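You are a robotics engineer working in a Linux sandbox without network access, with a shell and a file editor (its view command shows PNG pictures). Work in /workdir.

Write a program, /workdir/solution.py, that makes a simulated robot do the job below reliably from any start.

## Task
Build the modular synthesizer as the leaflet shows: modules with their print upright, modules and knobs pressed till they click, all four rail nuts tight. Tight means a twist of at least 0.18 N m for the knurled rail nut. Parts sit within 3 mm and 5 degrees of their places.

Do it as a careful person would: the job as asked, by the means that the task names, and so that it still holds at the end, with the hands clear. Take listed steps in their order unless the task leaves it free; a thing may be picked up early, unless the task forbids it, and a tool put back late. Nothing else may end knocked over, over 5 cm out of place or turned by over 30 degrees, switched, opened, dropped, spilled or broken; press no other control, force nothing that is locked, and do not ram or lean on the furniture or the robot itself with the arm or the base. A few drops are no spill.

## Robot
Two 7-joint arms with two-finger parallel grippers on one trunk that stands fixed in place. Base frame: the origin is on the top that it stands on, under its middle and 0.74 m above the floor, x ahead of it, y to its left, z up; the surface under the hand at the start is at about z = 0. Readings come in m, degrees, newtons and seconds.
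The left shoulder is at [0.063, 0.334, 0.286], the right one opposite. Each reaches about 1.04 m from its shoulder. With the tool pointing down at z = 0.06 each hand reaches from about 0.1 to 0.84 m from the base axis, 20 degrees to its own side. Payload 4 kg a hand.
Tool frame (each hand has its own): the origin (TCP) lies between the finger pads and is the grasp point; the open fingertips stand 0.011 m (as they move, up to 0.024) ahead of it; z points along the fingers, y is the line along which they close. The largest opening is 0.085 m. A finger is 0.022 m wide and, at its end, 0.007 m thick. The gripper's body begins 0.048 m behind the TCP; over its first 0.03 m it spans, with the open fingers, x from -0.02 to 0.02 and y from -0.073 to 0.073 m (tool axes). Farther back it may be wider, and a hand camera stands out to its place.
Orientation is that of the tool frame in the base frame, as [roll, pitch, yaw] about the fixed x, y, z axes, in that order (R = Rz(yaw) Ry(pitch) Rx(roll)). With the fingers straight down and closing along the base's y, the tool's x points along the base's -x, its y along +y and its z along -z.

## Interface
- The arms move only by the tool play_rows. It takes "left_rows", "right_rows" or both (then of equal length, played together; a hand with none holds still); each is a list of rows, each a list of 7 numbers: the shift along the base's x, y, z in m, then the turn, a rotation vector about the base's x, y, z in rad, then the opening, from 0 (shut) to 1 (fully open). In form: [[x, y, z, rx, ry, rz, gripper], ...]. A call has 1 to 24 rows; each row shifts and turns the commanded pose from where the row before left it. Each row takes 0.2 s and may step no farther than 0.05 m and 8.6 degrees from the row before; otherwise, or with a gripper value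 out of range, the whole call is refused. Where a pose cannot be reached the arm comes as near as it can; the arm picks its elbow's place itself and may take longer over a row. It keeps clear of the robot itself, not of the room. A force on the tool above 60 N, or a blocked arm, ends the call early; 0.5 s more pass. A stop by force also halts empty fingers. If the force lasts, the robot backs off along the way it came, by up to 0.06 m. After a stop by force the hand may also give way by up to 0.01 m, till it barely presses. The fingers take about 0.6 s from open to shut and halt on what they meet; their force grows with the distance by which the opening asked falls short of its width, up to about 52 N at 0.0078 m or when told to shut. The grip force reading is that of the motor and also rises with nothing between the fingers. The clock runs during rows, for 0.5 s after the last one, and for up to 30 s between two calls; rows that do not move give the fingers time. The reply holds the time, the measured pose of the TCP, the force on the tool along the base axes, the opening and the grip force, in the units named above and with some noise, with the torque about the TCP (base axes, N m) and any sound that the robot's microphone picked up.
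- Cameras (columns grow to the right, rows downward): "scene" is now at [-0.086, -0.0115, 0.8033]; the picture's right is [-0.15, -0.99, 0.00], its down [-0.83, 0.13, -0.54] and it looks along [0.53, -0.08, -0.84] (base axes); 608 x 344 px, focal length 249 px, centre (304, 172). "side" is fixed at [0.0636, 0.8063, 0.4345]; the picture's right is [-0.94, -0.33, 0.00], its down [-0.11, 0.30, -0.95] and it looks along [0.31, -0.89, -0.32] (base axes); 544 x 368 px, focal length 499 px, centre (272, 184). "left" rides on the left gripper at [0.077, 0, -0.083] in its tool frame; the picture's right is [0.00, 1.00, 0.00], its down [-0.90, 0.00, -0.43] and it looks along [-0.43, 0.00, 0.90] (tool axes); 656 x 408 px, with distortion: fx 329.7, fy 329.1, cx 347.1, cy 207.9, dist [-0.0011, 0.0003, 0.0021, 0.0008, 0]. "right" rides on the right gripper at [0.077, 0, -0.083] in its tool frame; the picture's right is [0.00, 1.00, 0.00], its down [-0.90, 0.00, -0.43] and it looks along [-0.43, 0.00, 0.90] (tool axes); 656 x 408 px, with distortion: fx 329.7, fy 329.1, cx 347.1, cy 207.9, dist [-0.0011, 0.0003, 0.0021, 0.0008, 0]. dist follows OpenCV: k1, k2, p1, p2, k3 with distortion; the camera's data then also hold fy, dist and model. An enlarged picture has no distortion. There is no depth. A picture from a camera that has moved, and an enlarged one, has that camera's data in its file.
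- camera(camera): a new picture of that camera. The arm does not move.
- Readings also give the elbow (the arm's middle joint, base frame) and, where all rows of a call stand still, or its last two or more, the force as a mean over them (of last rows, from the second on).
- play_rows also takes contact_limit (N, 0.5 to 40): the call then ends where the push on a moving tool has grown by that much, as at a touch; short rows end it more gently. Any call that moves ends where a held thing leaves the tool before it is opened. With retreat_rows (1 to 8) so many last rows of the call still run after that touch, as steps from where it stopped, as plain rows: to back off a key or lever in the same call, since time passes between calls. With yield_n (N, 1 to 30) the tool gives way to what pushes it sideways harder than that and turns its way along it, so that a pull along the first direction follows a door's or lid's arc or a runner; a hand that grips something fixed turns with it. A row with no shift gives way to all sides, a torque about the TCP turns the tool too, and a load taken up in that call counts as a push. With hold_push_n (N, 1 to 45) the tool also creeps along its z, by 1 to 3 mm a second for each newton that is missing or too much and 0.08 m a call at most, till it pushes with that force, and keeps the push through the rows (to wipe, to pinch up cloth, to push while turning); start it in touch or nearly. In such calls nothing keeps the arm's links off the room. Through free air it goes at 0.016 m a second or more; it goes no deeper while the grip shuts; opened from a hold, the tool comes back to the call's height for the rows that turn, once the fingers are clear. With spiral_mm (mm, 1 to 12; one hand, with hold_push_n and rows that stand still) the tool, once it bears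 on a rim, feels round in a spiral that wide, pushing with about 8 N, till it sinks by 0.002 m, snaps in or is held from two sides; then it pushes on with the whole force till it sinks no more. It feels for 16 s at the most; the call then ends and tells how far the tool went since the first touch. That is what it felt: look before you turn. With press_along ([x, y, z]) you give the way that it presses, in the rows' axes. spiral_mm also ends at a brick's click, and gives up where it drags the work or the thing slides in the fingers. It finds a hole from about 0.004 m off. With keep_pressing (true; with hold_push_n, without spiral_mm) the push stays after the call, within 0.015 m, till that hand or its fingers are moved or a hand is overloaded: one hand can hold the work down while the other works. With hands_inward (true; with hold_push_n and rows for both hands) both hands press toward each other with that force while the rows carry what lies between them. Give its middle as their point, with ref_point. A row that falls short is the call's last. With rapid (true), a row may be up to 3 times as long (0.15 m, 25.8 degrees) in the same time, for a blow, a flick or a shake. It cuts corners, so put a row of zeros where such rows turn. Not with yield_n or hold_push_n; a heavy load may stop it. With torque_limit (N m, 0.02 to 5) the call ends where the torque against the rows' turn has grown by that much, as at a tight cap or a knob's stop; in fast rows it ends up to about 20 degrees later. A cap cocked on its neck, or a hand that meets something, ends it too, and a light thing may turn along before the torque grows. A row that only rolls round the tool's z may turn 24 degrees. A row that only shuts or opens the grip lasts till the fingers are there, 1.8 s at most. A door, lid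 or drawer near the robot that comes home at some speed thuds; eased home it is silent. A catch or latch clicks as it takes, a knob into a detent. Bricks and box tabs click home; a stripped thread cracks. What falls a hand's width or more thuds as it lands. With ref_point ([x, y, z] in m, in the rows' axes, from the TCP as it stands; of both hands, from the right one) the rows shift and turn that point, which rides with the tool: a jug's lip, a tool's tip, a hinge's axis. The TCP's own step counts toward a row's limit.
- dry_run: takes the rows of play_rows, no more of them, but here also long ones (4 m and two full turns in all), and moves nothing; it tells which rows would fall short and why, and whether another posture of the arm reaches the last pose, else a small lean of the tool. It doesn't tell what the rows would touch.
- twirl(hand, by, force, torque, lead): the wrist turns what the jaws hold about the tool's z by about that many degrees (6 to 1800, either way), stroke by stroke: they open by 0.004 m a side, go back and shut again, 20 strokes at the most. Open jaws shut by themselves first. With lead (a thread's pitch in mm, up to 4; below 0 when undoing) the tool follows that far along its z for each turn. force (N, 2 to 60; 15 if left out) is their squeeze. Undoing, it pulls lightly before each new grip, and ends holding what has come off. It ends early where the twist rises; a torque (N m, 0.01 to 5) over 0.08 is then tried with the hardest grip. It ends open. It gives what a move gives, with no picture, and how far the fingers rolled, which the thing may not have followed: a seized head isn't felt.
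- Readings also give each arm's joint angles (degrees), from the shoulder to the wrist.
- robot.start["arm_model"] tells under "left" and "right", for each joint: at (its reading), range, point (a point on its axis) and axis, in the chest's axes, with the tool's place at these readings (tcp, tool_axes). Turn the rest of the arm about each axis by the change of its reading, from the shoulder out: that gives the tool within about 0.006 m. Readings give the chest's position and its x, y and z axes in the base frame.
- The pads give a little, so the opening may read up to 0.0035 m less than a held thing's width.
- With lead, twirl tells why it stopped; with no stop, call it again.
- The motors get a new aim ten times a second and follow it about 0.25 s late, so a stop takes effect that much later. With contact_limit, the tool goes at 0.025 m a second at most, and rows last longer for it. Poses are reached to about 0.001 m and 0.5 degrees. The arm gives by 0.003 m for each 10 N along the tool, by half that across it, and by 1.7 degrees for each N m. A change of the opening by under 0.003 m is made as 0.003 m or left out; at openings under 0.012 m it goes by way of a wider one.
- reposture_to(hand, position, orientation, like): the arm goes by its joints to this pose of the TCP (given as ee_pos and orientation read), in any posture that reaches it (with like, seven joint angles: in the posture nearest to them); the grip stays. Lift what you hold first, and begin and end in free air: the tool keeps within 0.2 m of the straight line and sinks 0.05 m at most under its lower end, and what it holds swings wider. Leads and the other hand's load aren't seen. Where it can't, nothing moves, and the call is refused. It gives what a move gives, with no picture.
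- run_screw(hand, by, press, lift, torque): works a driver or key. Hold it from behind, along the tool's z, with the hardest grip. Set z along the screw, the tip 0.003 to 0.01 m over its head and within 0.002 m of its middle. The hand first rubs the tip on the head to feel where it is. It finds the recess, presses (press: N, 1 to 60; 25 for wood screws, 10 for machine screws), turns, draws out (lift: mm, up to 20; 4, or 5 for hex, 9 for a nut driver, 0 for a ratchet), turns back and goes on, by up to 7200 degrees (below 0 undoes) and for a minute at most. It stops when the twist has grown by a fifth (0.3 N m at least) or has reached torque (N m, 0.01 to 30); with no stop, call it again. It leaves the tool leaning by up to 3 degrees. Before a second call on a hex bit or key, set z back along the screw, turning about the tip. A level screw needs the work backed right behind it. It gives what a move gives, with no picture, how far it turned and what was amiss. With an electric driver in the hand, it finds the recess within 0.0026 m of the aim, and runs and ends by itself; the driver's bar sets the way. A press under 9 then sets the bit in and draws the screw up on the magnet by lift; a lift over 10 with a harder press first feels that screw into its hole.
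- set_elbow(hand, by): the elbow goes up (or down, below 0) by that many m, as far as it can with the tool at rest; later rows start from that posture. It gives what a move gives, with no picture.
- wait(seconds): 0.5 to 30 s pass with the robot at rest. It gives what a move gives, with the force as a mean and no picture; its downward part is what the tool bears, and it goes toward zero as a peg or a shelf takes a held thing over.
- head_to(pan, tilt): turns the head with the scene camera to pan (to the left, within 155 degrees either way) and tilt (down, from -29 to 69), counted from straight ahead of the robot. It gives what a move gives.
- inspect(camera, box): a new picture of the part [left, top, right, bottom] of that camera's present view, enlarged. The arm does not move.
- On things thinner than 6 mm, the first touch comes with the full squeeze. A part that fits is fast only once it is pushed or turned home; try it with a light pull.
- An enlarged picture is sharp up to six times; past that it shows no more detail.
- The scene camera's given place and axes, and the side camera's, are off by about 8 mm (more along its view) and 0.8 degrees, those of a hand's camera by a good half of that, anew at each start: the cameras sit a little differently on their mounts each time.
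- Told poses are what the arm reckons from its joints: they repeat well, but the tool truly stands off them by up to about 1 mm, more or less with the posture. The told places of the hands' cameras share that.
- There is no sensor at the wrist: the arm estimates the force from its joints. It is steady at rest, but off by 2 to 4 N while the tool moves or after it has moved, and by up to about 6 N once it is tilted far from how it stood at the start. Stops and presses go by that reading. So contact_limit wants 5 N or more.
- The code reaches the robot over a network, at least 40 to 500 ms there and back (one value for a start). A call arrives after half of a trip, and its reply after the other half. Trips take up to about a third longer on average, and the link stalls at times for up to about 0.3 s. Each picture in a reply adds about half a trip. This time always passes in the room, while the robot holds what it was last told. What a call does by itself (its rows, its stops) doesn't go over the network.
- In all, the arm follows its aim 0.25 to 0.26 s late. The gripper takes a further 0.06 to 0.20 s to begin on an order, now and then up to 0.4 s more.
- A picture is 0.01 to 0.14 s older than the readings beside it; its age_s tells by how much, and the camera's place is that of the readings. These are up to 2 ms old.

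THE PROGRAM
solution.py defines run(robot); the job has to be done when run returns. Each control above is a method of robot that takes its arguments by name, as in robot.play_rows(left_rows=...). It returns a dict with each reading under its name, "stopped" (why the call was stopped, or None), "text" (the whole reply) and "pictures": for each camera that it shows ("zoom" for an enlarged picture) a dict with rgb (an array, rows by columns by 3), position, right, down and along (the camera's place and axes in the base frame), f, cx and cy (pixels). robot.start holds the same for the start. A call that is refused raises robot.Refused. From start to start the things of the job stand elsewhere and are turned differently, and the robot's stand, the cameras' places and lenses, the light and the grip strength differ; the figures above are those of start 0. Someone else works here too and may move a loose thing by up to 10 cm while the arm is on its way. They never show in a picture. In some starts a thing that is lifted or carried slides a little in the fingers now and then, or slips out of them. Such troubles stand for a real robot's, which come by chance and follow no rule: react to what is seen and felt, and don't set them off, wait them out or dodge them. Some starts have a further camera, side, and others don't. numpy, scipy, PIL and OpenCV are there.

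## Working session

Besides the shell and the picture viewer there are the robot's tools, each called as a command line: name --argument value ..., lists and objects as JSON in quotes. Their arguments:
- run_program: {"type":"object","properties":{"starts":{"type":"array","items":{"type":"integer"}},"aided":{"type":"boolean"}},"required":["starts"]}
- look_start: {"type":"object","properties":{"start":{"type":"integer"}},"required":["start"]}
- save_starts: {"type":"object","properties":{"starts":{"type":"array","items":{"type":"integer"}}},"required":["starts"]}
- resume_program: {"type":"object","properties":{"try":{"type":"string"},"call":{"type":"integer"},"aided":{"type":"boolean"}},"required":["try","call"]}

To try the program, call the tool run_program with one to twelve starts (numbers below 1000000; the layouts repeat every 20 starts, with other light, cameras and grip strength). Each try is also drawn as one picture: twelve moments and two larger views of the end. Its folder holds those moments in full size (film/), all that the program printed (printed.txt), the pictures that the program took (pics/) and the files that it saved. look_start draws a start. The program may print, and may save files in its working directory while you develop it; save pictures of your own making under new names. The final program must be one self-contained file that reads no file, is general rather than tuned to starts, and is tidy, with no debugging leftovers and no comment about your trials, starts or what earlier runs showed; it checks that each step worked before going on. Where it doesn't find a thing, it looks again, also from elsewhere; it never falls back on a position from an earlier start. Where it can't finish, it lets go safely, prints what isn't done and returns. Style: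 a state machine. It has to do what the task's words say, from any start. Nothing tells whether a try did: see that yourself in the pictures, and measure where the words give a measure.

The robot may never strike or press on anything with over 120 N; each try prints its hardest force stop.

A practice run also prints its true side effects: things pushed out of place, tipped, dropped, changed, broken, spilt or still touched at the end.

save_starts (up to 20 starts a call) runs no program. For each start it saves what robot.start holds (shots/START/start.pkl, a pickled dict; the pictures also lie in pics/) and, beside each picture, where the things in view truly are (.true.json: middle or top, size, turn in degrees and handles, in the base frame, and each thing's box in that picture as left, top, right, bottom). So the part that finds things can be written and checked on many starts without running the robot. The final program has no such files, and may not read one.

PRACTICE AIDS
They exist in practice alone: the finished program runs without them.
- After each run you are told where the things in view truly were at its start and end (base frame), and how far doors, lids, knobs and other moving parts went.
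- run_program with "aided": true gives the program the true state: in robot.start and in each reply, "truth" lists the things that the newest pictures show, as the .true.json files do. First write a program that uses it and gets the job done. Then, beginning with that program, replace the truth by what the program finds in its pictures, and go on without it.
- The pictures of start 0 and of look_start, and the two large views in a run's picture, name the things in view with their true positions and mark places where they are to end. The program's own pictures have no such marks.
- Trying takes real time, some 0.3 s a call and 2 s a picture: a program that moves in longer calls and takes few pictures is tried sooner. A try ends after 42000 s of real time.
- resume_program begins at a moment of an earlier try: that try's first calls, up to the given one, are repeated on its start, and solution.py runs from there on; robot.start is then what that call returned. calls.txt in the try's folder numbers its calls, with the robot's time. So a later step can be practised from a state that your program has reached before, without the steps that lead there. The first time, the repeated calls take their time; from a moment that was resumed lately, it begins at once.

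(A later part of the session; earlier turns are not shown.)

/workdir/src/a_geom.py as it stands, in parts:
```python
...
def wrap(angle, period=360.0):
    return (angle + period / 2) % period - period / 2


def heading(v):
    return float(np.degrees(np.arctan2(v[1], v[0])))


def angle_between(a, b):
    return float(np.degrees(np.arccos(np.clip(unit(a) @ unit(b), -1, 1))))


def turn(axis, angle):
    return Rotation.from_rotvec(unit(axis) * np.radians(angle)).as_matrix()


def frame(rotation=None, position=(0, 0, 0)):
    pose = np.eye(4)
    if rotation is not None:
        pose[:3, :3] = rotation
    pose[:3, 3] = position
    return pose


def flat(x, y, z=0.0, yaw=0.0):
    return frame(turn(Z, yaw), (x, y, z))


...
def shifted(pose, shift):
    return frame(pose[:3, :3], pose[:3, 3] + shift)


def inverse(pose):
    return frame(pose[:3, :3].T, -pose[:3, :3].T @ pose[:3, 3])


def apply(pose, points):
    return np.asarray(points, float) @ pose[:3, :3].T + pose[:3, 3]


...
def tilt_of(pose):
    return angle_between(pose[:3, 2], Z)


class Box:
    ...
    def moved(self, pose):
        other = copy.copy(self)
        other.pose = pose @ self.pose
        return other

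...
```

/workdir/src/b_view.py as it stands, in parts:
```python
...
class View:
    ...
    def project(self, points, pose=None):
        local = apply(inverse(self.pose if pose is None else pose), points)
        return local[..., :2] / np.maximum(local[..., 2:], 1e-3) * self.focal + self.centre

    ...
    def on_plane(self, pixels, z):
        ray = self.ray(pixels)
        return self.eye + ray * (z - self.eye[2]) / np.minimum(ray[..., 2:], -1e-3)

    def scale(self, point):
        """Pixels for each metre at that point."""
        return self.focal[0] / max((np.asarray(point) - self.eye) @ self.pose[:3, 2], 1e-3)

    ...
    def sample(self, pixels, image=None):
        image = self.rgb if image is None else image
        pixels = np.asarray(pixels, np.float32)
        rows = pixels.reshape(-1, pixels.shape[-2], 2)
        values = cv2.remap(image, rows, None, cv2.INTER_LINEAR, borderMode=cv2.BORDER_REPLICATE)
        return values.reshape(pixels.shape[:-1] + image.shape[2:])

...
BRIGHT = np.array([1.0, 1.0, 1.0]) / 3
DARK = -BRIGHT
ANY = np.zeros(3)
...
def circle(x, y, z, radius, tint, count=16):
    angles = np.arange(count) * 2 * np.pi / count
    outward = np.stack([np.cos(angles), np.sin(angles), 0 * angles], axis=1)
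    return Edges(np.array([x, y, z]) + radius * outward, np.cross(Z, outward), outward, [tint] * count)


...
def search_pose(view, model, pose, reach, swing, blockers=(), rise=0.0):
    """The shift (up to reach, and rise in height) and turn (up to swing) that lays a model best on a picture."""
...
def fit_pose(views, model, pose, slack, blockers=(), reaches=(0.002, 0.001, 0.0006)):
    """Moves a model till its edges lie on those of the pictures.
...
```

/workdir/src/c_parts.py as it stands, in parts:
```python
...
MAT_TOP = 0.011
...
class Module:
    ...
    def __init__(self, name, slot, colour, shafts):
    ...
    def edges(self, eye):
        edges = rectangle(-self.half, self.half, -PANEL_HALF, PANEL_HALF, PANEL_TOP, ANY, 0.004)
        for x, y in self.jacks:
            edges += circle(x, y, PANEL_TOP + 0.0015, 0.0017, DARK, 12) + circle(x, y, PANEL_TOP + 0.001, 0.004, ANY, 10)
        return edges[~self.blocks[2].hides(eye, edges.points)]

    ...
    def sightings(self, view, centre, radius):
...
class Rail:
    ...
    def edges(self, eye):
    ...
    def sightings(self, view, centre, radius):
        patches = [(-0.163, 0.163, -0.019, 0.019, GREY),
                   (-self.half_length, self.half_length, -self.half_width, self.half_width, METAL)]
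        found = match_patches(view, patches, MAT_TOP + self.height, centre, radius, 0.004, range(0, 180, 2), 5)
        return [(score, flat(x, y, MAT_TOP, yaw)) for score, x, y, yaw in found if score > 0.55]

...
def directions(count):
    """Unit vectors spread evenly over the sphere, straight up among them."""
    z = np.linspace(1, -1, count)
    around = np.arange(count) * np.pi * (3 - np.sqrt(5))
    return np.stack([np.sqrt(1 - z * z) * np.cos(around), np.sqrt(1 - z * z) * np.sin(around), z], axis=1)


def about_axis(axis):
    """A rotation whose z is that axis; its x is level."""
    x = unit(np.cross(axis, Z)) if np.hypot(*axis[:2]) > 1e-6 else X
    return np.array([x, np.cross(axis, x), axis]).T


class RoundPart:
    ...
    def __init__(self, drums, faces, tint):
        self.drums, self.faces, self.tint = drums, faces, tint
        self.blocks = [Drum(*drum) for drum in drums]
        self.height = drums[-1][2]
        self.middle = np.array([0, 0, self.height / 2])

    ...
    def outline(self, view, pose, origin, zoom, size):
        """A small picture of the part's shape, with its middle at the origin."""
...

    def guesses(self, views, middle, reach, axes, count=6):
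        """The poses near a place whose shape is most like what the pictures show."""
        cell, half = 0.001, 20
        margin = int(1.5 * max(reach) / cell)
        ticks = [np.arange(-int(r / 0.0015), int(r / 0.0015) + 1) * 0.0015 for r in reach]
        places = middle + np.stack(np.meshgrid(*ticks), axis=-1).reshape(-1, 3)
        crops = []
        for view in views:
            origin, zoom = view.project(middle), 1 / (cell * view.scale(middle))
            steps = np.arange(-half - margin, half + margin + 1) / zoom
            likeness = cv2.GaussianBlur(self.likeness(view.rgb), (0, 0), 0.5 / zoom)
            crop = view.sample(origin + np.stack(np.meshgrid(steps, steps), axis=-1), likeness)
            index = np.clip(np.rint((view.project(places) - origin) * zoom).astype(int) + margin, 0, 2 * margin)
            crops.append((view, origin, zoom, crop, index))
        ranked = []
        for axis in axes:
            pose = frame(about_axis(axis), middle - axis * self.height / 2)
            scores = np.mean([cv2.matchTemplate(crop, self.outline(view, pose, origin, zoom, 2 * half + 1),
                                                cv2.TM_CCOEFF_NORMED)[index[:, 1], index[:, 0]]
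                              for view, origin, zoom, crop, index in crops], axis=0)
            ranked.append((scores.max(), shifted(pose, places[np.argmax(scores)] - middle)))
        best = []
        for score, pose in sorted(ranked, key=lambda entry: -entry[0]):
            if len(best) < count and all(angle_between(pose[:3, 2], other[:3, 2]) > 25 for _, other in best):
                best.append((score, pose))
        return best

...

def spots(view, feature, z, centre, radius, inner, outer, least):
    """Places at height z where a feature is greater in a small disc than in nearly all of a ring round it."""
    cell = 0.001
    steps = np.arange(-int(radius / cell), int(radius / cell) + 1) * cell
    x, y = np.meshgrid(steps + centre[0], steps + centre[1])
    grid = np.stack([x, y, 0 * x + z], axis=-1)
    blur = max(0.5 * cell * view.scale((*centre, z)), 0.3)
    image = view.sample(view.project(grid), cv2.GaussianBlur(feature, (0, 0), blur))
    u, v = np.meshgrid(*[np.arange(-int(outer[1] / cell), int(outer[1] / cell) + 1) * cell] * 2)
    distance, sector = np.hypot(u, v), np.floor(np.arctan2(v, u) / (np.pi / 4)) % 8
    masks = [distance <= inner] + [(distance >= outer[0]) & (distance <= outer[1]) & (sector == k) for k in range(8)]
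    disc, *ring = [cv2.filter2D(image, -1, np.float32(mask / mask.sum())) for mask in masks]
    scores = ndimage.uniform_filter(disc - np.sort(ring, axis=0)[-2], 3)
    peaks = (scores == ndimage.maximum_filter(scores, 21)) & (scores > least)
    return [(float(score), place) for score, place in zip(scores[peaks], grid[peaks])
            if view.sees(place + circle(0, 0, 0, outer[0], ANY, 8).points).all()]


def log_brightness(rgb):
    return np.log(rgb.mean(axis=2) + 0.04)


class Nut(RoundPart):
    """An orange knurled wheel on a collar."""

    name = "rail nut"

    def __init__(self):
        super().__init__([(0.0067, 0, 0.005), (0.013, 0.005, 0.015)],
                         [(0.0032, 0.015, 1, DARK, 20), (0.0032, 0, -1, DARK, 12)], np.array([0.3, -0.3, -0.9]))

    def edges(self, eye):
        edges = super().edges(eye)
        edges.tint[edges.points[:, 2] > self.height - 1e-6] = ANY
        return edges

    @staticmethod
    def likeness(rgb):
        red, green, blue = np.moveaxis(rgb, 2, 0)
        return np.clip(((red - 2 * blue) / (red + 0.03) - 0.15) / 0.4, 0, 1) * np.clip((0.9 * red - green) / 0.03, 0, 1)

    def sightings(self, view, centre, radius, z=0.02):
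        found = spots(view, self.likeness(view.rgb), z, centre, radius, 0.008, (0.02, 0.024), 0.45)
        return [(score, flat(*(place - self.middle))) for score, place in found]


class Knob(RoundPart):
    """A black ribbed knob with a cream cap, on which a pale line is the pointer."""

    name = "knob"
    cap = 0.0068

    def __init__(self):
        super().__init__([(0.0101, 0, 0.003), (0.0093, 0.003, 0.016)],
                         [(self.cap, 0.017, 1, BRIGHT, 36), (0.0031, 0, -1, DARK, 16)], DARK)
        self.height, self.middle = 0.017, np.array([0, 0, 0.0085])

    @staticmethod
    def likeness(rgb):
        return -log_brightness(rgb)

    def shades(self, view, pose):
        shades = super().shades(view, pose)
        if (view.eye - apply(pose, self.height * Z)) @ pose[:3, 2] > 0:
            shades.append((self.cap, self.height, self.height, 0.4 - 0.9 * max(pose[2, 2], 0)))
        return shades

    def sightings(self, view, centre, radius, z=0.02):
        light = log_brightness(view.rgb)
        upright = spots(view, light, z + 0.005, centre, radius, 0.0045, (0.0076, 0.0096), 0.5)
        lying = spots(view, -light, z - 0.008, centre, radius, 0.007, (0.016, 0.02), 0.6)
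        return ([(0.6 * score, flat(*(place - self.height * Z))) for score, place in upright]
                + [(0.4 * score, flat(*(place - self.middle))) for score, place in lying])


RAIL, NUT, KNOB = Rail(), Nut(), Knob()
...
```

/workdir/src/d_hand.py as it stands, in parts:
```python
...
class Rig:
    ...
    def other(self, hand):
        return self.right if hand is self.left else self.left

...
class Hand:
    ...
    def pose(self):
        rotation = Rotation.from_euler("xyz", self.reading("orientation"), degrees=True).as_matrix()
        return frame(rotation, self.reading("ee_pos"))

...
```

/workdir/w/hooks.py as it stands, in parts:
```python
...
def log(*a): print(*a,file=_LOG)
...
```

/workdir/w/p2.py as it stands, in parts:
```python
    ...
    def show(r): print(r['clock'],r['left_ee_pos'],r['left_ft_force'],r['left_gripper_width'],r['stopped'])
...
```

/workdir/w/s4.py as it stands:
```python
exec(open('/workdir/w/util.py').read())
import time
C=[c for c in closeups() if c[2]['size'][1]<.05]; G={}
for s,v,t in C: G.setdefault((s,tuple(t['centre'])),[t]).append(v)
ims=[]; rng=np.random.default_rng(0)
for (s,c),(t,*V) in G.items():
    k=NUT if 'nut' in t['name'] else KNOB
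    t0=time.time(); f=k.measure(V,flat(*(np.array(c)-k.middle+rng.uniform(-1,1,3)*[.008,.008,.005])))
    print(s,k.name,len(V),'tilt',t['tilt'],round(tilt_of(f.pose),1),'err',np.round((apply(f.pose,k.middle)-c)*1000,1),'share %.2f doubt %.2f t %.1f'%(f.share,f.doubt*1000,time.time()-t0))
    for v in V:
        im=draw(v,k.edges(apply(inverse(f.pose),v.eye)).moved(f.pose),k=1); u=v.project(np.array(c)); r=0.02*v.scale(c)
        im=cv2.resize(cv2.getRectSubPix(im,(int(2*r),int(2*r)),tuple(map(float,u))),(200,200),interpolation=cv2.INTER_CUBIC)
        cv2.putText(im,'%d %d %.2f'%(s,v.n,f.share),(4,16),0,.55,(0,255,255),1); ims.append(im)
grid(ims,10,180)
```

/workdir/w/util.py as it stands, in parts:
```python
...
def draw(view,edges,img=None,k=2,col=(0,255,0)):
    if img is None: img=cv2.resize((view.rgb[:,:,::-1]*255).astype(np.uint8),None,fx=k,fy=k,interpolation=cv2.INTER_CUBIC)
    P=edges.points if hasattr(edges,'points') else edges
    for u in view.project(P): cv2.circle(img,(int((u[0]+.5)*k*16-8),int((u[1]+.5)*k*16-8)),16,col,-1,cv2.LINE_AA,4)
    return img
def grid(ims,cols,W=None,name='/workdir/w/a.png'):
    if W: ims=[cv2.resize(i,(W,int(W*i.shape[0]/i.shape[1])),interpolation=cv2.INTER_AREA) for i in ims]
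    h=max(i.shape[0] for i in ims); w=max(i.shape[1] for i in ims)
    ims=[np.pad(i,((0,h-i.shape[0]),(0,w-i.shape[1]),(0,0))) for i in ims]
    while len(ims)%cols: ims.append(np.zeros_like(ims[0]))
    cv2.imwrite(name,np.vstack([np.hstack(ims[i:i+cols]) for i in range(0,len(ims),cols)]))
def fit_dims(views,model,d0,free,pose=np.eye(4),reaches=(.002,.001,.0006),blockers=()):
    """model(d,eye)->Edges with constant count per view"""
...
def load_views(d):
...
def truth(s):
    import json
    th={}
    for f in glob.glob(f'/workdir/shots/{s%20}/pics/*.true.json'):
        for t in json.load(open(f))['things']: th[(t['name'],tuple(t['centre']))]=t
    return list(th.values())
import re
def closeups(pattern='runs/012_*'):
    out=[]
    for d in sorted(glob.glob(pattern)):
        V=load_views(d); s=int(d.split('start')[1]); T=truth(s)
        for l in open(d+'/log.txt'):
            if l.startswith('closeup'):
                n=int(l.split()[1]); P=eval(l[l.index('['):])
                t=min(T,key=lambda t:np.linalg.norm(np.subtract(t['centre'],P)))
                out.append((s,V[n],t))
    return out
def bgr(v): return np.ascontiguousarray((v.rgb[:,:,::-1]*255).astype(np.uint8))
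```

View /workdir/w/b.png

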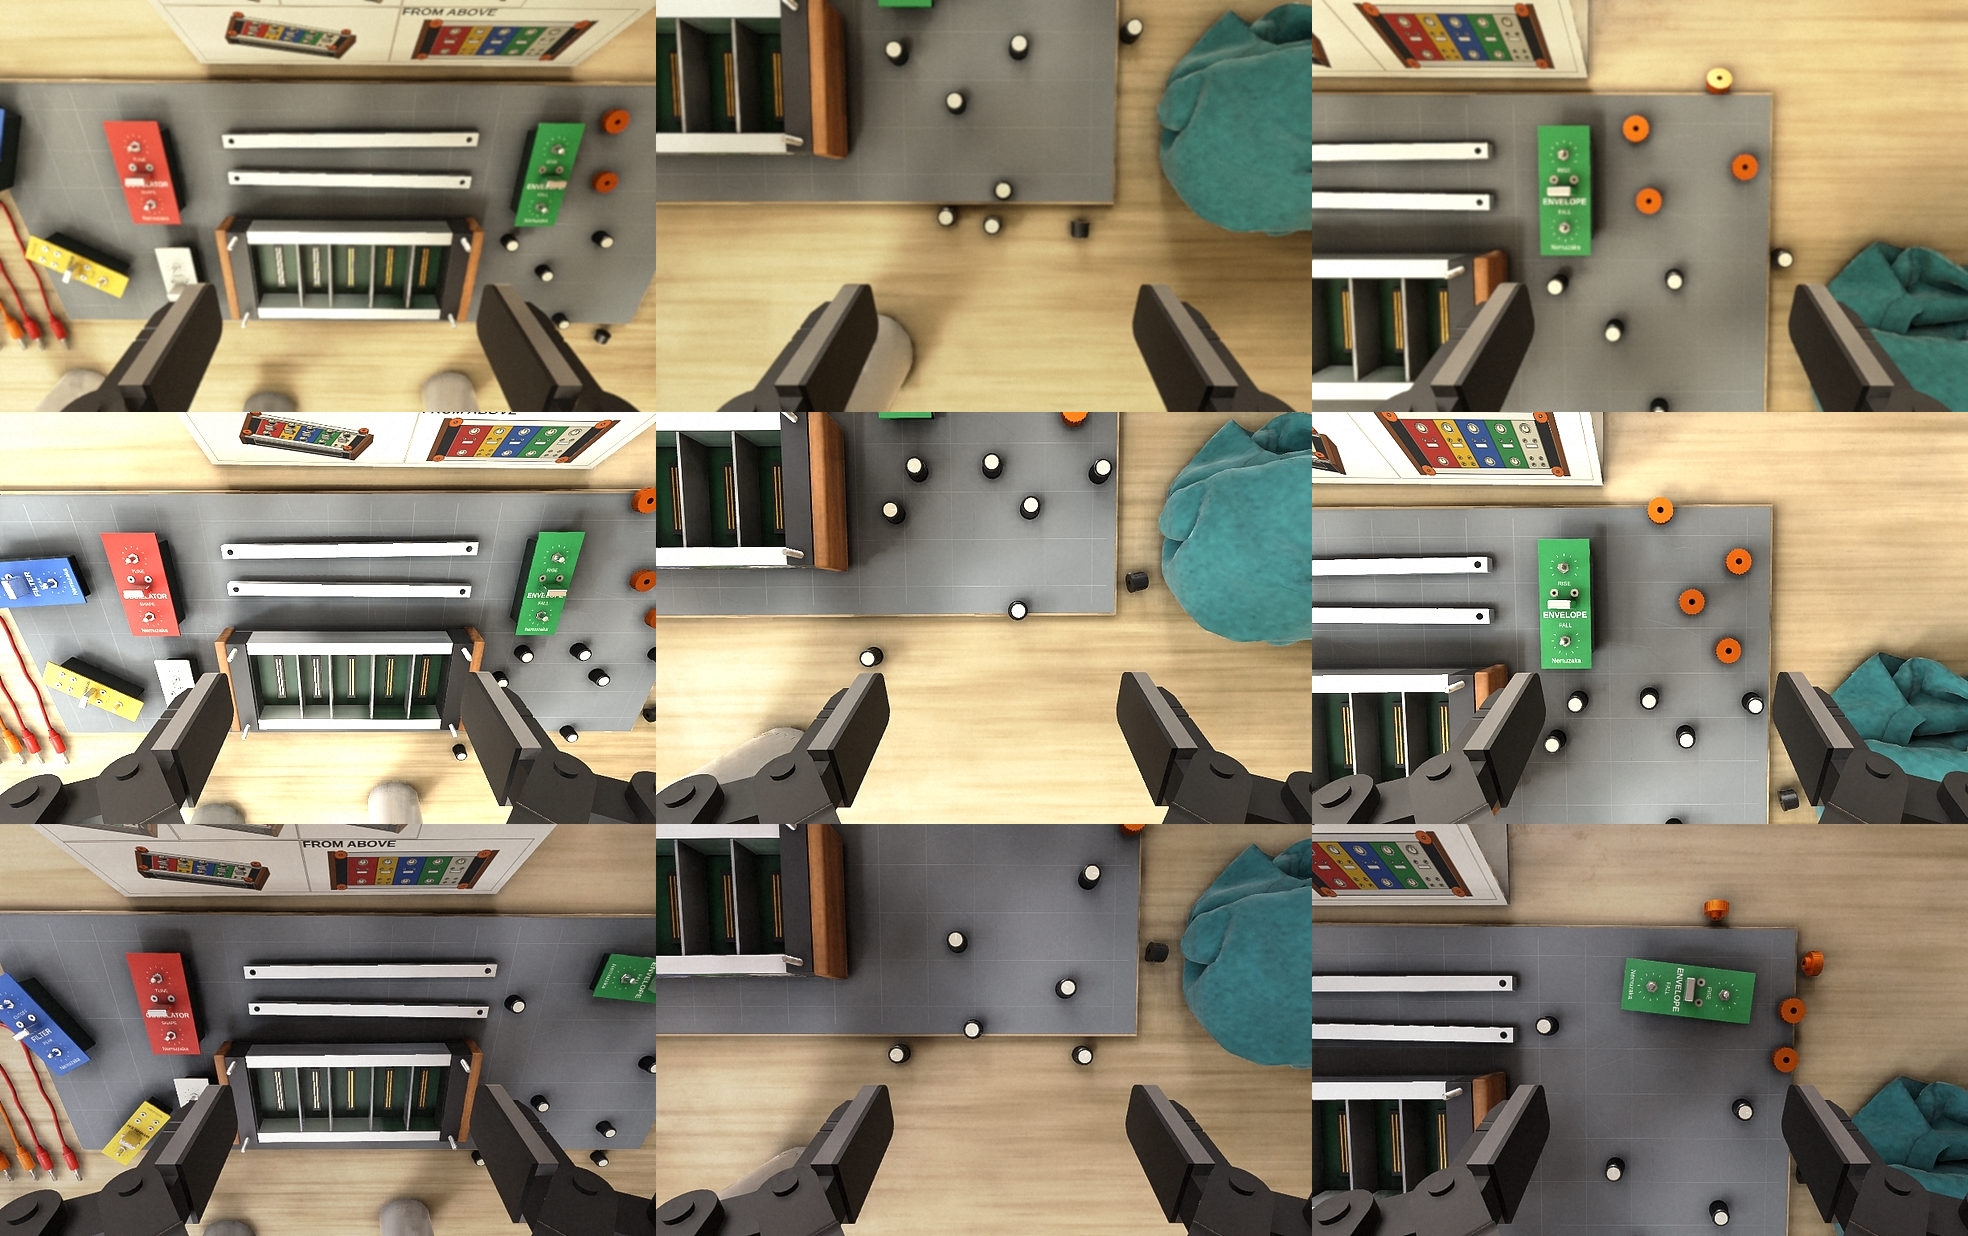

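```bash
cd /workdir && cat > w/s6.py <<'E'
exec(open('/workdir/w/util.py').read())
C=[c for c in closeups() if c[2]['size'][1]<.05 and c[2]['tilt']==0]
for s,v,t in C:
    k=NUT if 'nut' in t['name'] else KNOB
    p=flat(*t['centre'][:2],t['foot_top_z'][0])
    p=search_pose(v,k.edges,p,.004,0)
    if k is KNOB:
        def model(d,eye):
            a=heading(eye); o=np.array([d['x'],d['y'],0])
            far=lambda e,lo:e[[abs(wrap(heading(q)-a))>lo for q in e.outward]]
            near=lambda e,hi:e[[abs(wrap(heading(q)-a))<hi for q in e.outward]]
            return circle(d['x'],d['y'],.017,d['cap'],BRIGHT,48)+far(circle(d['x'],d['y'],.016,d['body'],DARK,48),100)+near(circle(d['x'],d['y'],d['z0'],d['skirt'],DARK,48),88)
        d=fit_dims([v],model,dict(x=0,y=0,cap=.0068,body=.0093,skirt=.0101,z0=0),['x','y','cap','body','skirt','z0'],p,(.001,.0006))
    else:
        def model(d,eye):
            a=heading(eye)
            far=lambda e,lo:e[[abs(wrap(heading(q)-a))>lo for q in e.outward]]
            near=lambda e,hi:e[[abs(wrap(heading(q)-a))<hi for q in e.outward]]
            return circle(d['x'],d['y'],.015,d['hole'],DARK,24)+circle(d['x'],d['y'],.015,d['top'],ANY,48)+near(circle(d['x'],d['y'],d['z0'],d['top'],k.tint,48),70)
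        d=fit_dims([v],model,dict(x=0,y=0,hole=.0032,top=.013,z0=0.005),['x','y','hole','top','z0'],p,(.001,.0006))
for s in range(20):
    print(s,[(t['name'].split()[-1][0],t['tilt'],round(t['centre'][2]*1000)) for t in truth(s) if t['tilt']>0])
E
python w/s6.py
```

```text
{'x': -0.08, 'y': -0.07, 'hole': 3.21, 'top': 12.65, 'z0': 4.4} med 0.233 96
{'x': -0.14, 'y': 0.19, 'cap': 6.93, 'body': 9.1, 'skirt': 10.32, 'z0': -0.71} med 0.147 98
{'x': 0.0, 'y': -0.01, 'hole': 3.13, 'top': 12.67, 'z0': 4.47} med 0.233 95
{'x': -0.11, 'y': -0.02, 'cap': 6.99, 'body': 9.12, 'skirt': 10.19, 'z0': -0.91} med 0.154 98
{'x': -0.15, 'y': -0.0, 'hole': 3.23, 'top': 12.64, 'z0': 4.17} med 0.289 95
{'x': -0.2, 'y': -0.08, 'cap': 6.91, 'body': 9.14, 'skirt': 10.46, 'z0': 2.54} med 0.14 100
{'x': 0.09, 'y': 0.08, 'hole': 3.24, 'top': 12.62, 'z0': 4.11} med 0.152 96
{'x': -0.26, 'y': 0.23, 'cap': 6.85, 'body': 9.14, 'skirt': 10.37, 'z0': -0.45} med 0.113 99
{'x': 0.09, 'y': 0.19, 'hole': 3.19, 'top': 12.64, 'z0': 4.12} med 0.182 95
{'x': -0.11, 'y': 0.1, 'cap': 6.92, 'body': 9.09, 'skirt': 10.4, 'z0': 2.5} med 0.147 100
{'x': 0.12, 'y': 0.13, 'hole': 3.24, 'top': 12.63, 'z0': 4.34} med 0.179 95
{'x': 0.07, 'y': 0.32, 'cap': 6.91, 'body': 9.15, 'skirt': 10.37, 'z0': -0.78} med 0.11 100
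{'x': 0.1, 'y': 0.17, 'hole': 3.22, 'top': 12.65, 'z0': 3.96} med 0.222 95
{'x': 0.04, 'y': -0.01, 'cap': 6.92, 'body': 9.17, 'skirt': 10.48, 'z0': 2.46} med 0.139 98
{'x': -0.14, 'y': 0.04, 'hole': 3.2, 'top': 12.51, 'z0': 4.26} med 0.216 96
{'x': 0.04, 'y': 0.19, 'cap': 6.88, 'body': 9.11, 'skirt': 10.1, 'z0': -1.3} med 0.13 99
{'x': 0.09, 'y': 0.16, 'hole': 3.24, 'top': 12.65, 'z0': 4.86} med 0.233 95
{'x': -0.18, 'y': 0.03, 'cap': 6.94, 'body': 9.18, 'skirt': 10.33, 'z0': -1.03} med 0.144 100
{'x': -0.04, 'y': 0.19, 'hole': 3.16, 'top': 12.61, 'z0': 3.34} med 0.198 95
{'x': -0.17, 'y': 0.14, 'cap': 6.96, 'body': 9.11, 'skirt': 10.27, 'z0': -0.68} med 0.155 99
0 []
1 [('n', 90, 13)]
2 [('n', 25, 9), ('k', 90, 9)]
3 [('n', 26, 10), ('k', 88, 9)]
4 [('m', 11, 33)]
5 [('n', 52, 11), ('k', 90, 9)]
6 [('k', 90, 9)]
7 [('n', 90, 13)]
8 [('k', 90, 9)]
9 [('n', 90, 13), ('n', 90, 13)]
10 [('n', 90, 13)]
11 [('n', 90, 13)]
12 [('m', 12, 34), ('n', 90, 13)]
13 []
14 []
15 [('n', 90, 13), ('k', 90, 9), ('k', 90, 9)]
16 [('n', 90, 13)]
17 []
18 []
19 []
```

```bash
cd /workdir && python - <<'E'
import re
s=open('src/c_parts.py').read()
s=s.replace('''super().__init__([(0.0067, 0, 0.005), (0.013, 0.005, 0.015)],
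                         [(0.0032, 0.015, 1, DARK, 20), (0.0032, 0, -1, DARK, 12)], np.array([0.3, -0.3, -0.9]))''','''super().__init__([(0.0066, 0, 0.0047), (0.01265, 0.0047, 0.015)],
                         [(0.0032, 0.015, 1, DARK, 20), (0.0032, 0, -1, DARK, 12), (0.0066, 0, -1, ANY, 20)],
                         np.array([0.3, -0.3, -0.9]))''')
s=s.replace("cap = 0.0068","cap = 0.0069")
s=s.replace("[(0.0101, 0, 0.003), (0.0093, 0.003, 0.016)]","[(0.0103, 0, 0.003), (0.00915, 0.003, 0.016)]")
open('src/c_parts.py','w').write(s)
E
cat > w/s7.py <<'E'
exec(open('/workdir/w/util.py').read())
C=[c for c in closeups() if 'knob' in c[2]['name'] and c[2]['tilt']>0]
ims=[]; k=KNOB
for s,v,t in C:
    c=np.array(t['centre']); best=None
    for yaw in range(0,360,10):
        ax=turn(Z,yaw)[:,0]; p=frame(about_axis(ax),c-ax*.0085)
        f=fit_pose([v],k.edges,p,(.002,.0005,.002,1,8,0))
        if best is None or f.share>best.share: best=f
    f=best
    print(s,v.n,round(heading(f.pose[:3,2])),round(tilt_of(f.pose),1),np.round((apply(f.pose,k.middle)-c)*1000,1),round(f.share,2))
    vv=copy.copy(v); vv.rgb=v.rgb**.6
    im=draw(vv,k.edges(apply(inverse(f.pose),v.eye)).moved(f.pose),k=2); u=v.project(c)*2; r=0.036*v.scale(c)
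    ims.append(cv2.resize(cv2.getRectSubPix(im,(int(2*r),int(2*r)),tuple(map(float,u))),(330,330),interpolation=cv2.INTER_CUBIC))
grid(ims,5)
E
python w/s7.py
```

```text
22 50 176 89.9 [-0.7  1.3  0.1] 0.79
22 54 -2 87.9 [1.  0.5 0.3] 0.72
23 50 -141 87.3 [-0.1  0.2  0.8] 0.74
23 54 -139 89.6 [0.2 0.1 0. ] 0.56
25 50 -91 86.8 [ 0.6 -0.7  0.6] 0.67
25 54 -91 90.0 [ 0.5 -0.5  0.3] 0.81
26 39 -78 89.6 [-0.3 -0.7  0.4] 0.29
26 43 -80 89.6 [-0.9 -0.8  0.4] 0.77
28 42 -98 89.3 [-0.6 -0.7  0.7] 0.84
28 46 -98 90.1 [-0.9 -0.3  0.6] 0.88
```

View /workdir/w/a.png

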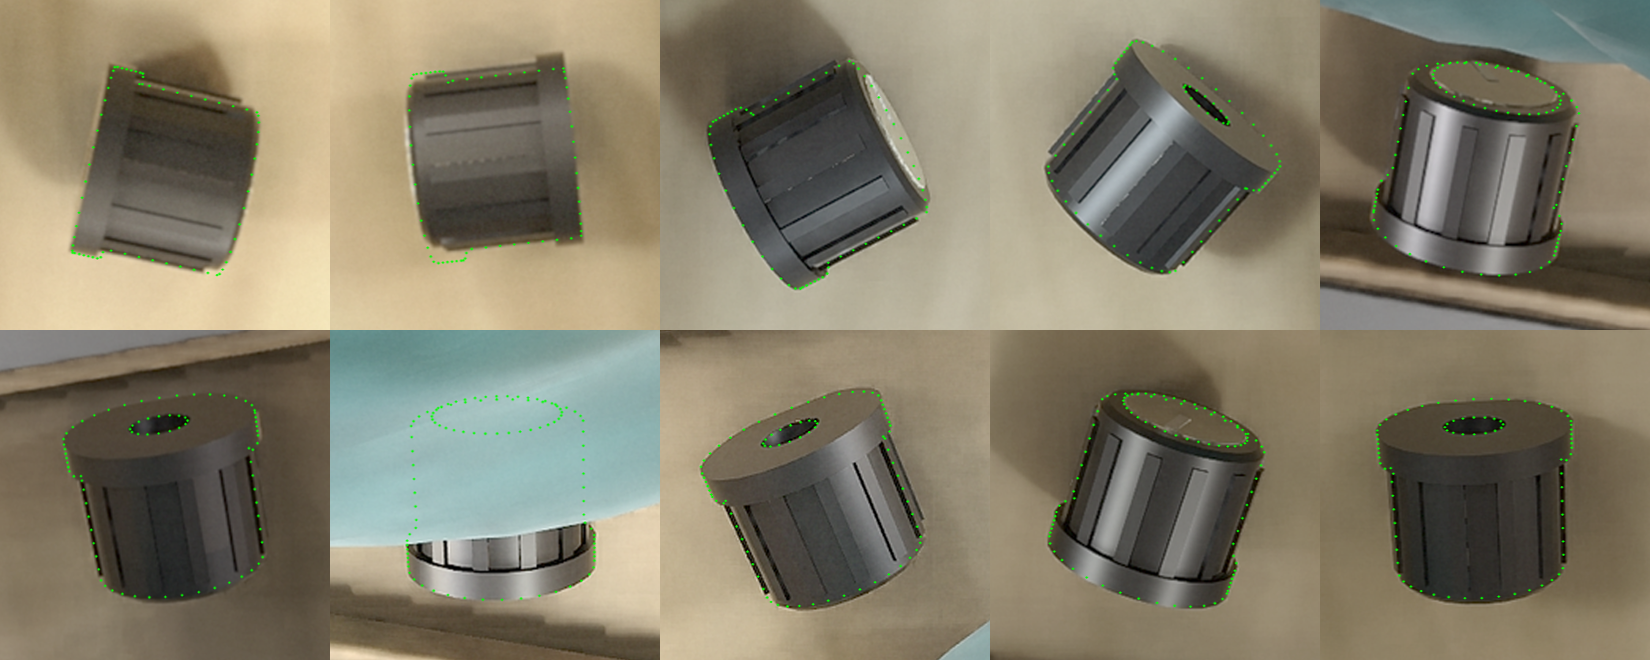

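```bash
cd /workdir && python - <<'E'
s=open('src/c_parts.py').read()
a=s.index('    def guesses(self, views, middle'); b=s.index('def spots(')
s=s[:a]+'''    def guesses(self, views, middle, heights, axes, count):
        """The poses near a place whose shape is most like what the pictures show."""
        cell, half, margin = 0.001, 20, 24
        ticks = np.arange(-16, 17) * cell
        sight = (middle - views[0].eye) / (middle - views[0].eye)[2]
        places = np.vstack([middle + sight * (z - middle[2]) + np.stack(np.meshgrid(ticks, ticks, 0), axis=-1).reshape(-1, 3)
                            for z in heights])
        crops = []
        for view in views:
            origin, zoom = view.project(middle), 1 / (cell * view.scale(middle))
            steps = np.arange(-half - margin, half + margin + 1) / zoom
            likeness = cv2.GaussianBlur(self.likeness(view.rgb), (0, 0), 0.5 / zoom)
            crop = view.sample(origin + np.stack(np.meshgrid(steps, steps), axis=-1), likeness)
            index = np.clip(np.rint((view.project(places) - origin) * zoom).astype(int) + margin, 0, 2 * margin)
            crops.append((view, origin, zoom, crop, index))
        ranked = []
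        for axis in axes:
            pose = frame(about_axis(axis), middle - axis * self.height / 2)
            scores = np.mean([cv2.matchTemplate(crop, self.outline(view, pose, origin, zoom, 2 * half + 1),
                                                cv2.TM_CCOEFF_NORMED)[index[:, 1], index[:, 0]]
                              for view, origin, zoom, crop, index in crops], axis=0)
            ranked.append((scores.max(), shifted(pose, places[np.argmax(scores)] - middle)))
        best = []
        for score, pose in sorted(ranked, key=lambda entry: -entry[0]):
            if len(best) < count and all(angle_between(pose[:3, 2], other[:3, 2]) > 20 for _, other in best):
                best.append((score, pose))
        return best

    def measure(self, views, guess, blockers=(), floors=(0.0, MAT_TOP)):
        """Tries the part standing and lying on each floor, and leaning anyhow."""
        middle, floors = apply(guess, self.middle), np.array(floors)
        level = circle(0, 0, 0, 1, ANY, 48).points
        ways = (([Z], floors + self.height / 2, 1, (0.002, 0.002, 0.001, 1.5, 1.5, 0), 0.15),
                (level, floors + self.lying_height, 8, (0.002, 0.001, 0.002, 2, 8, 0), 0.1),
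                (directions(200), middle[2] + np.arange(-6, 7) * 0.002, 6, (0.003, 0.003, 0.003, 12, 12, 0), 0.0))
        fits = []
        for axes, heights, count, slack, favour in ways:
            for score, pose in self.guesses(views, middle, heights, axes, count):
                fit = fit_pose(views, self.edges, pose, slack, blockers)
                fits.append((fit.share + score + favour, fit))
        return max(fits, key=lambda entry: entry[0])[1]


'''+s[b:]
s=s.replace('''    name = "rail nut"
''','''    name = "rail nut"
    lying_height = 0.0127
''').replace('''    cap = 0.0069
''','''    lying_height = 0.0095
    cap = 0.0069
''').replace("[(0.0103, 0, 0.003), (0.00915, 0.003, 0.016)]","[(0.0103, 0, 0.003), (0.0095, 0.003, 0.0147), (0.0089, 0.0147, 0.0163)]")
s=s.replace('''        return -log_brightness(rgb)

    def shades''','''        return -np.log(np.maximum(rgb[..., 0] - 0.5 * rgb[..., 2], 0) + 0.06)

    def shades''')
open('src/c_parts.py','w').write(s)
E
python w/s4.py; sed -i 's/^for (s,c),(t,\*V) in G.items():/for (s,c),(t,*V) in G.items():\n    V=V[:int(sys.argv[1])] if len(sys.argv)>1 else V/' w/s4.py; python w/s4.py 1 | grep -v "tilt 0 "
```

```text
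21 rail nut 1 tilt 0 14.3 err [-0.9  3.3 -4.2] share 0.75 doubt 0.26 t 0.7
21 rail nut 2 tilt 90 90.2 err [ 0.1  0.2 -0.6] share 0.78 doubt 0.07 t 1.1
21 knob 1 tilt 0 0.4 err [-0.1 -0.3  0.6] share 0.94 doubt 0.14 t 0.7
22 rail nut 2 tilt 25 1.5 err [ 0.9  0.8 -0.5] share 0.29 doubt 0.23 t 1.1
22 rail nut 1 tilt 0 0.9 err [ -1.3   3.8 -10. ] share 0.34 doubt 0.46 t 0.7
22 knob 1 tilt 0 0.3 err [-0.5 -0.   1. ] share 0.94 doubt 0.14 t 0.7
22 knob 2 tilt 90 91.6 err [-0.   1.   0.2] share 0.74 doubt 0.09 t 1.2
23 rail nut 2 tilt 26 26.2 err [ 0.2  0.5 -0.4] share 0.80 doubt 0.13 t 1.1
23 rail nut 1 tilt 0 160.9 err [-1.3  4.1 -4.6] share 0.51 doubt 0.12 t 0.9
23 knob 1 tilt 0 0.7 err [ 0.5 -0.3  0.7] share 0.89 doubt 0.15 t 0.9
23 knob 2 tilt 88 88.7 err [0.1 0.3 0.6] share 0.75 doubt 0.11 t 1.3
24 rail nut 1 tilt 0 1.0 err [-1.1 -0.5 -0.2] share 0.81 doubt 0.14 t 0.7
24 knob 1 tilt 0 1.1 err [ 0.3 -0.3  0.7] share 0.80 doubt 0.25 t 0.8
25 rail nut 1 tilt 0 2.3 err [ 1.  -0.4 -0.5] share 0.86 doubt 0.16 t 0.7
25 rail nut 2 tilt 52 51.6 err [ 1.  -0.  -0.2] share 0.77 doubt 0.10 t 1.1
25 knob 1 tilt 0 0.9 err [ 0.4 -0.5 -0. ] share 0.93 doubt 0.19 t 0.7
25 knob 2 tilt 90 91.2 err [1.3 2.8 9.9] share 0.36 doubt 0.13 t 1.3
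26 rail nut 1 tilt 0 18.3 err [-2.2  3.5 -7.6] share 0.72 doubt 0.23 t 0.7
26 knob 2 tilt 90 91.5 err [-0.2  3.  11.6] share 0.30 doubt 0.12 t 1.2
26 knob 1 tilt 0 0.6 err [-0.1 -1.   0.6] share 0.93 doubt 0.16 t 0.7
28 rail nut 1 tilt 0 8.0 err [-0.4  2.5 -4.9] share 0.62 doubt 0.24 t 0.7
28 knob 1 tilt 0 0.7 err [-0.3 -0.6  1.1] share 0.92 doubt 0.17 t 0.7
28 knob 2 tilt 90 89.4 err [-0.7 -0.6  0.1] share 0.77 doubt 0.11 t 1.2
29 rail nut 2 tilt 90 89.0 err [-0.7  1.1 -2. ] share 0.77 doubt 0.10 t 1.0
29 rail nut 1 tilt 0 2.5 err [-1.4  1.  -1.8] share 0.78 doubt 0.17 t 0.7
29 rail nut 2 tilt 90 91.4 err [-0.9  0.8 -3.3] share 0.71 doubt 0.10 t 1.2
29 knob 1 tilt 0 0.4 err [-1.6  0.2  0.2] share 0.93 doubt 0.15 t 0.8
30 rail nut 1 tilt 0 168.4 err [-0.7 -0.2  2.8] share 0.45 doubt 0.14 t 0.7
30 rail nut 2 tilt 90 90.8 err [-0.7 -0.8  2. ] share 0.70 doubt 0.11 t 1.1
30 knob 1 tilt 0 0.5 err [-0.6 -1.2  1.2] share 0.91 doubt 0.15 t 0.7
32 rail nut 1 tilt 0 18.2 err [-2.2  4.1 -8.3] share 0.78 doubt 0.19 t 0.7
32 rail nut 2 tilt 90 89.4 err [-0.4 -0.1 -1.6] share 0.70 doubt 0.12 t 1.1
32 knob 1 tilt 0 0.1 err [-0.1 -0.9  0.7] share 0.95 doubt 0.12 t 0.7
21 rail nut 1 tilt 90 90.1 err [ 0.1  0.3 -0.9] share 0.77 doubt 0.48 t 0.7
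22 rail nut 1 tilt 25 70.1 err [ -3.    4.4 -18.2] share 0.38 doubt 0.86 t 0.7
22 knob 1 tilt 90 90.1 err [-0.7  1.7 -1.6] share 0.74 doubt 0.63 t 0.8
23 rail nut 1 tilt 26 27.6 err [-0.8  0.4 -0.1] share 0.73 doubt 0.18 t 0.7
23 knob 1 tilt 88 89.3 err [0.1 0.2 0.9] share 0.76 doubt 0.44 t 0.8
25 rail nut 1 tilt 52 51.5 err [ 0.9 -0.2  0.2] share 0.94 doubt 0.45 t 0.7
25 knob 1 tilt 90 88.6 err [2.2 3.2 0.2] share 0.43 doubt 0.58 t 0.8
26 knob 1 tilt 90 0.4 err [-17.2   1.3  -0.5] share 0.13 doubt 0.50 t 0.5
28 knob 1 tilt 90 89.3 err [-0.5 -1.   1.5] share 0.82 doubt 0.38 t 0.8
29 rail nut 1 tilt 90 90.4 err [-1.   1.1 -2. ] share 0.72 doubt 0.53 t 0.7
29 rail nut 1 tilt 90 90.5 err [-1.6  0.1 -1.2] share 0.78 doubt 0.56 t 0.7
30 rail nut 1 tilt 90 92.0 err [-0.9 -0.3  0.6] share 0.75 doubt 0.61 t 0.7
32 rail nut 1 tilt 90 91.8 err [-0.3 -0.7  0.2] share 0.71 doubt 0.54 t 0.6
```

```bash
cd /workdir && python - <<'E'
s=open('src/c_parts.py').read()
s=s.replace('''    def guesses(self, views, middle, heights, axes, count):''','''    def guesses(self, views, middle, height, rises, axes, count):''')
s=s.replace('''        places = np.vstack([middle + sight * (z - middle[2]) + np.stack(np.meshgrid(ticks, ticks, 0), axis=-1).reshape(-1, 3)
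                            for z in heights])
''','''        middle = middle + sight * (height - middle[2])
        square = np.stack(np.meshgrid(ticks, ticks, 0), axis=-1).reshape(-1, 3)
        places = np.vstack([middle + sight * rise + square for rise in rises])
''')
a=s.index("        middle, floors = apply(guess, self.middle)"); b=s.index("        return max(fits, key=lambda entry: entry[0])[1]\n\n\ndef spots")
s=s[:a]+'''        middle = apply(guess, self.middle)
        rises = sorted(np.arange(-6, 7) * 0.002, key=abs)
        ways = [((middle[2], rises, directions(200), 6), (0.003, 0.003, 0.003, 12, 12, 0), 0.0)]
        for floor in floors:
            ways.append(((floor + self.height / 2, [0], [Z], 1), (0.002, 0.002, 0.001, 1.5, 1.5, 0), 0.15))
            ways.append(((floor + self.lying_height, [0], circle(0, 0, 0, 1, ANY, 48).points, 8),
                         (0.002, 0.001, 0.002, 2, 8, 0), 0.08))
        fits = []
        for search, slack, favour in ways:
            for score, pose in self.guesses(views, middle, *search):
                fit = fit_pose(views, self.edges, pose, slack, blockers, (0.003, 0.002, 0.001, 0.0006))
                fits.append((fit.share + score + favour, fit))
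'''+s[b:]
open('src/c_parts.py','w').write(s)
E
python w/s4.py 1 | grep -v "tilt 0 "; python w/s4.py
```

```text
21 rail nut 1 tilt 90 90.1 err [ 0.1  0.3 -0.9] share 0.77 doubt 0.48 t 1.2
22 rail nut 1 tilt 25 88.7 err [-1.4 -7.1 14.8] share 0.29 doubt 0.75 t 1.3
22 knob 1 tilt 90 89.5 err [-0.6  1.   0.1] share 0.74 doubt 0.48 t 1.3
23 rail nut 1 tilt 26 26.7 err [ 0.1 -0.5  2.7] share 0.73 doubt 0.19 t 1.2
23 knob 1 tilt 88 89.3 err [0.1 0.2 0.9] share 0.76 doubt 0.44 t 1.3
25 rail nut 1 tilt 52 52.1 err [ 1.  -0.5  1.4] share 0.88 doubt 0.41 t 1.2
25 knob 1 tilt 90 93.7 err [0.9 3.3 0.1] share 0.49 doubt 0.55 t 1.3
26 knob 1 tilt 90 2.8 err [-17.    0.2  10.7] share 0.22 doubt 0.50 t 0.8
28 knob 1 tilt 90 89.3 err [-0.5 -1.   1.5] share 0.82 doubt 0.38 t 1.3
29 rail nut 1 tilt 90 90.5 err [-1.1  1.2 -2.2] share 0.68 doubt 0.52 t 1.1
29 rail nut 1 tilt 90 90.5 err [-1.6  0.1 -1.2] share 0.78 doubt 0.56 t 1.2
30 rail nut 1 tilt 90 90.1 err [-0.9 -0.2  0.3] share 0.71 doubt 0.69 t 1.4
32 rail nut 1 tilt 90 91.9 err [-0.3 -0.7  0.2] share 0.72 doubt 0.54 t 1.0
21 rail nut 1 tilt 0 0.4 err [-0.3  0.1 -0.2] share 0.89 doubt 0.20 t 1.2
21 rail nut 2 tilt 90 90.2 err [ 0.1  0.2 -0.6] share 0.78 doubt 0.07 t 2.1
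21 knob 1 tilt 0 0.3 err [-0.1 -0.3  0.6] share 0.97 doubt 0.12 t 1.2
22 rail nut 2 tilt 25 25.1 err [-0.3  0.8  0.2] share 0.73 doubt 0.14 t 1.9
22 rail nut 1 tilt 0 1.0 err [-0.6  0.  -0.1] share 0.84 doubt 0.19 t 1.2
22 knob 1 tilt 0 0.3 err [-0.5 -0.   1. ] share 0.94 doubt 0.14 t 1.1
22 knob 2 tilt 90 91.6 err [-0.   1.   0.2] share 0.74 doubt 0.09 t 1.9
23 rail nut 2 tilt 26 26.1 err [ 0.2  0.5 -0.4] share 0.80 doubt 0.13 t 1.8
23 rail nut 1 tilt 0 0.6 err [0.4 0.3 0.1] share 0.83 doubt 0.18 t 1.1
23 knob 1 tilt 0 1.9 err [ 0.4  0.6 -0.9] share 0.93 doubt 0.16 t 1.2
23 knob 2 tilt 88 88.6 err [0.  0.3 0.5] share 0.75 doubt 0.11 t 2.1
24 rail nut 1 tilt 0 0.7 err [-1.  -0.5  0. ] share 0.89 doubt 0.17 t 1.2
24 knob 1 tilt 0 1.1 err [ 0.3 -0.3  0.7] share 0.80 doubt 0.25 t 1.3
25 rail nut 1 tilt 0 0.9 err [ 0.6 -0.6 -0. ] share 0.81 doubt 0.19 t 1.3
25 rail nut 2 tilt 52 51.7 err [ 1.  -0.  -0.2] share 0.77 doubt 0.10 t 2.1
25 knob 1 tilt 0 0.9 err [ 0.5 -0.5 -0. ] share 0.92 doubt 0.19 t 1.4
25 knob 2 tilt 90 88.7 err [ 0.8 -0.3  0.7] share 0.58 doubt 0.17 t 2.2
26 rail nut 1 tilt 0 0.9 err [-0.2 -1.1  0.2] share 0.89 doubt 0.21 t 1.2
26 knob 2 tilt 90 86.4 err [ 0.2  4.3 12.4] share 0.31 doubt 0.13 t 2.3
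26 knob 1 tilt 0 0.6 err [-0.1 -1.   0.7] share 0.93 doubt 0.13 t 1.3
28 rail nut 1 tilt 0 0.6 err [-0.2 -0.5  0.3] share 0.84 doubt 0.17 t 1.3
28 knob 1 tilt 0 0.7 err [-0.3 -0.6  1. ] share 0.93 doubt 0.11 t 1.3
28 knob 2 tilt 90 89.4 err [-0.7 -0.6  0.1] share 0.77 doubt 0.11 t 2.3
29 rail nut 2 tilt 90 89.0 err [-0.7  1.1 -2. ] share 0.77 doubt 0.11 t 2.1
29 rail nut 1 tilt 0 0.6 err [-1.6  0.1  0. ] share 0.88 doubt 0.21 t 1.3
29 rail nut 2 tilt 90 91.3 err [-0.9  0.8 -3.2] share 0.68 doubt 0.11 t 2.1
29 knob 1 tilt 0 0.3 err [-1.6  0.2  0.3] share 0.90 doubt 0.13 t 1.2
30 rail nut 1 tilt 0 0.8 err [-0.8 -1.2  0.6] share 0.88 doubt 0.18 t 1.2
30 rail nut 2 tilt 90 90.8 err [-0.7 -0.8  1.9] share 0.70 doubt 0.11 t 1.8
30 knob 1 tilt 0 0.5 err [-0.6 -1.2  1.2] share 0.90 doubt 0.12 t 1.4
32 rail nut 1 tilt 0 0.9 err [-0.  -0.7 -0.2] share 0.91 doubt 0.19 t 1.2
32 rail nut 2 tilt 90 91.4 err [-0.3 -0.1 -1.7] share 0.67 doubt 0.12 t 1.8
32 knob 1 tilt 0 0.1 err [-0.1 -0.9  0.7] share 0.95 doubt 0.12 t 1.1
```

```bash
cd /workdir && cat > w/s8.py <<'E'
exec(open('/workdir/w/util.py').read())
import time
ims=[]
for d in sorted(glob.glob('runs/012_*')):
    s=int(d.split('start')[1]); V=[v for v in load_views(d).values() if v.tag=='survey']; T=truth(s)
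    for v in V[1:3]:
        im=bgr(v); c=v.on_plane(np.array([v.width/2,v.height/2]),.02)[:2]
        for k,col in((NUT,(255,0,0)),(KNOB,(255,0,255))):
            for sc,p in k.sightings(v,c,.4):
                u=v.project(apply(p,k.middle)); cv2.circle(im,tuple(map(int,u)),16,col,1); cv2.putText(im,'%.1f'%sc,(int(u[0])+14,int(u[1])),0,.5,col,1)
        cv2.putText(im,str(s),(4,400),0,.8,(0,255,255),2); ims.append(im)
grid(ims,4,500)
E
time python w/s8.py
```

```text
real	0m17.456s
user	0m17.387s
sys	0m0.312s
```

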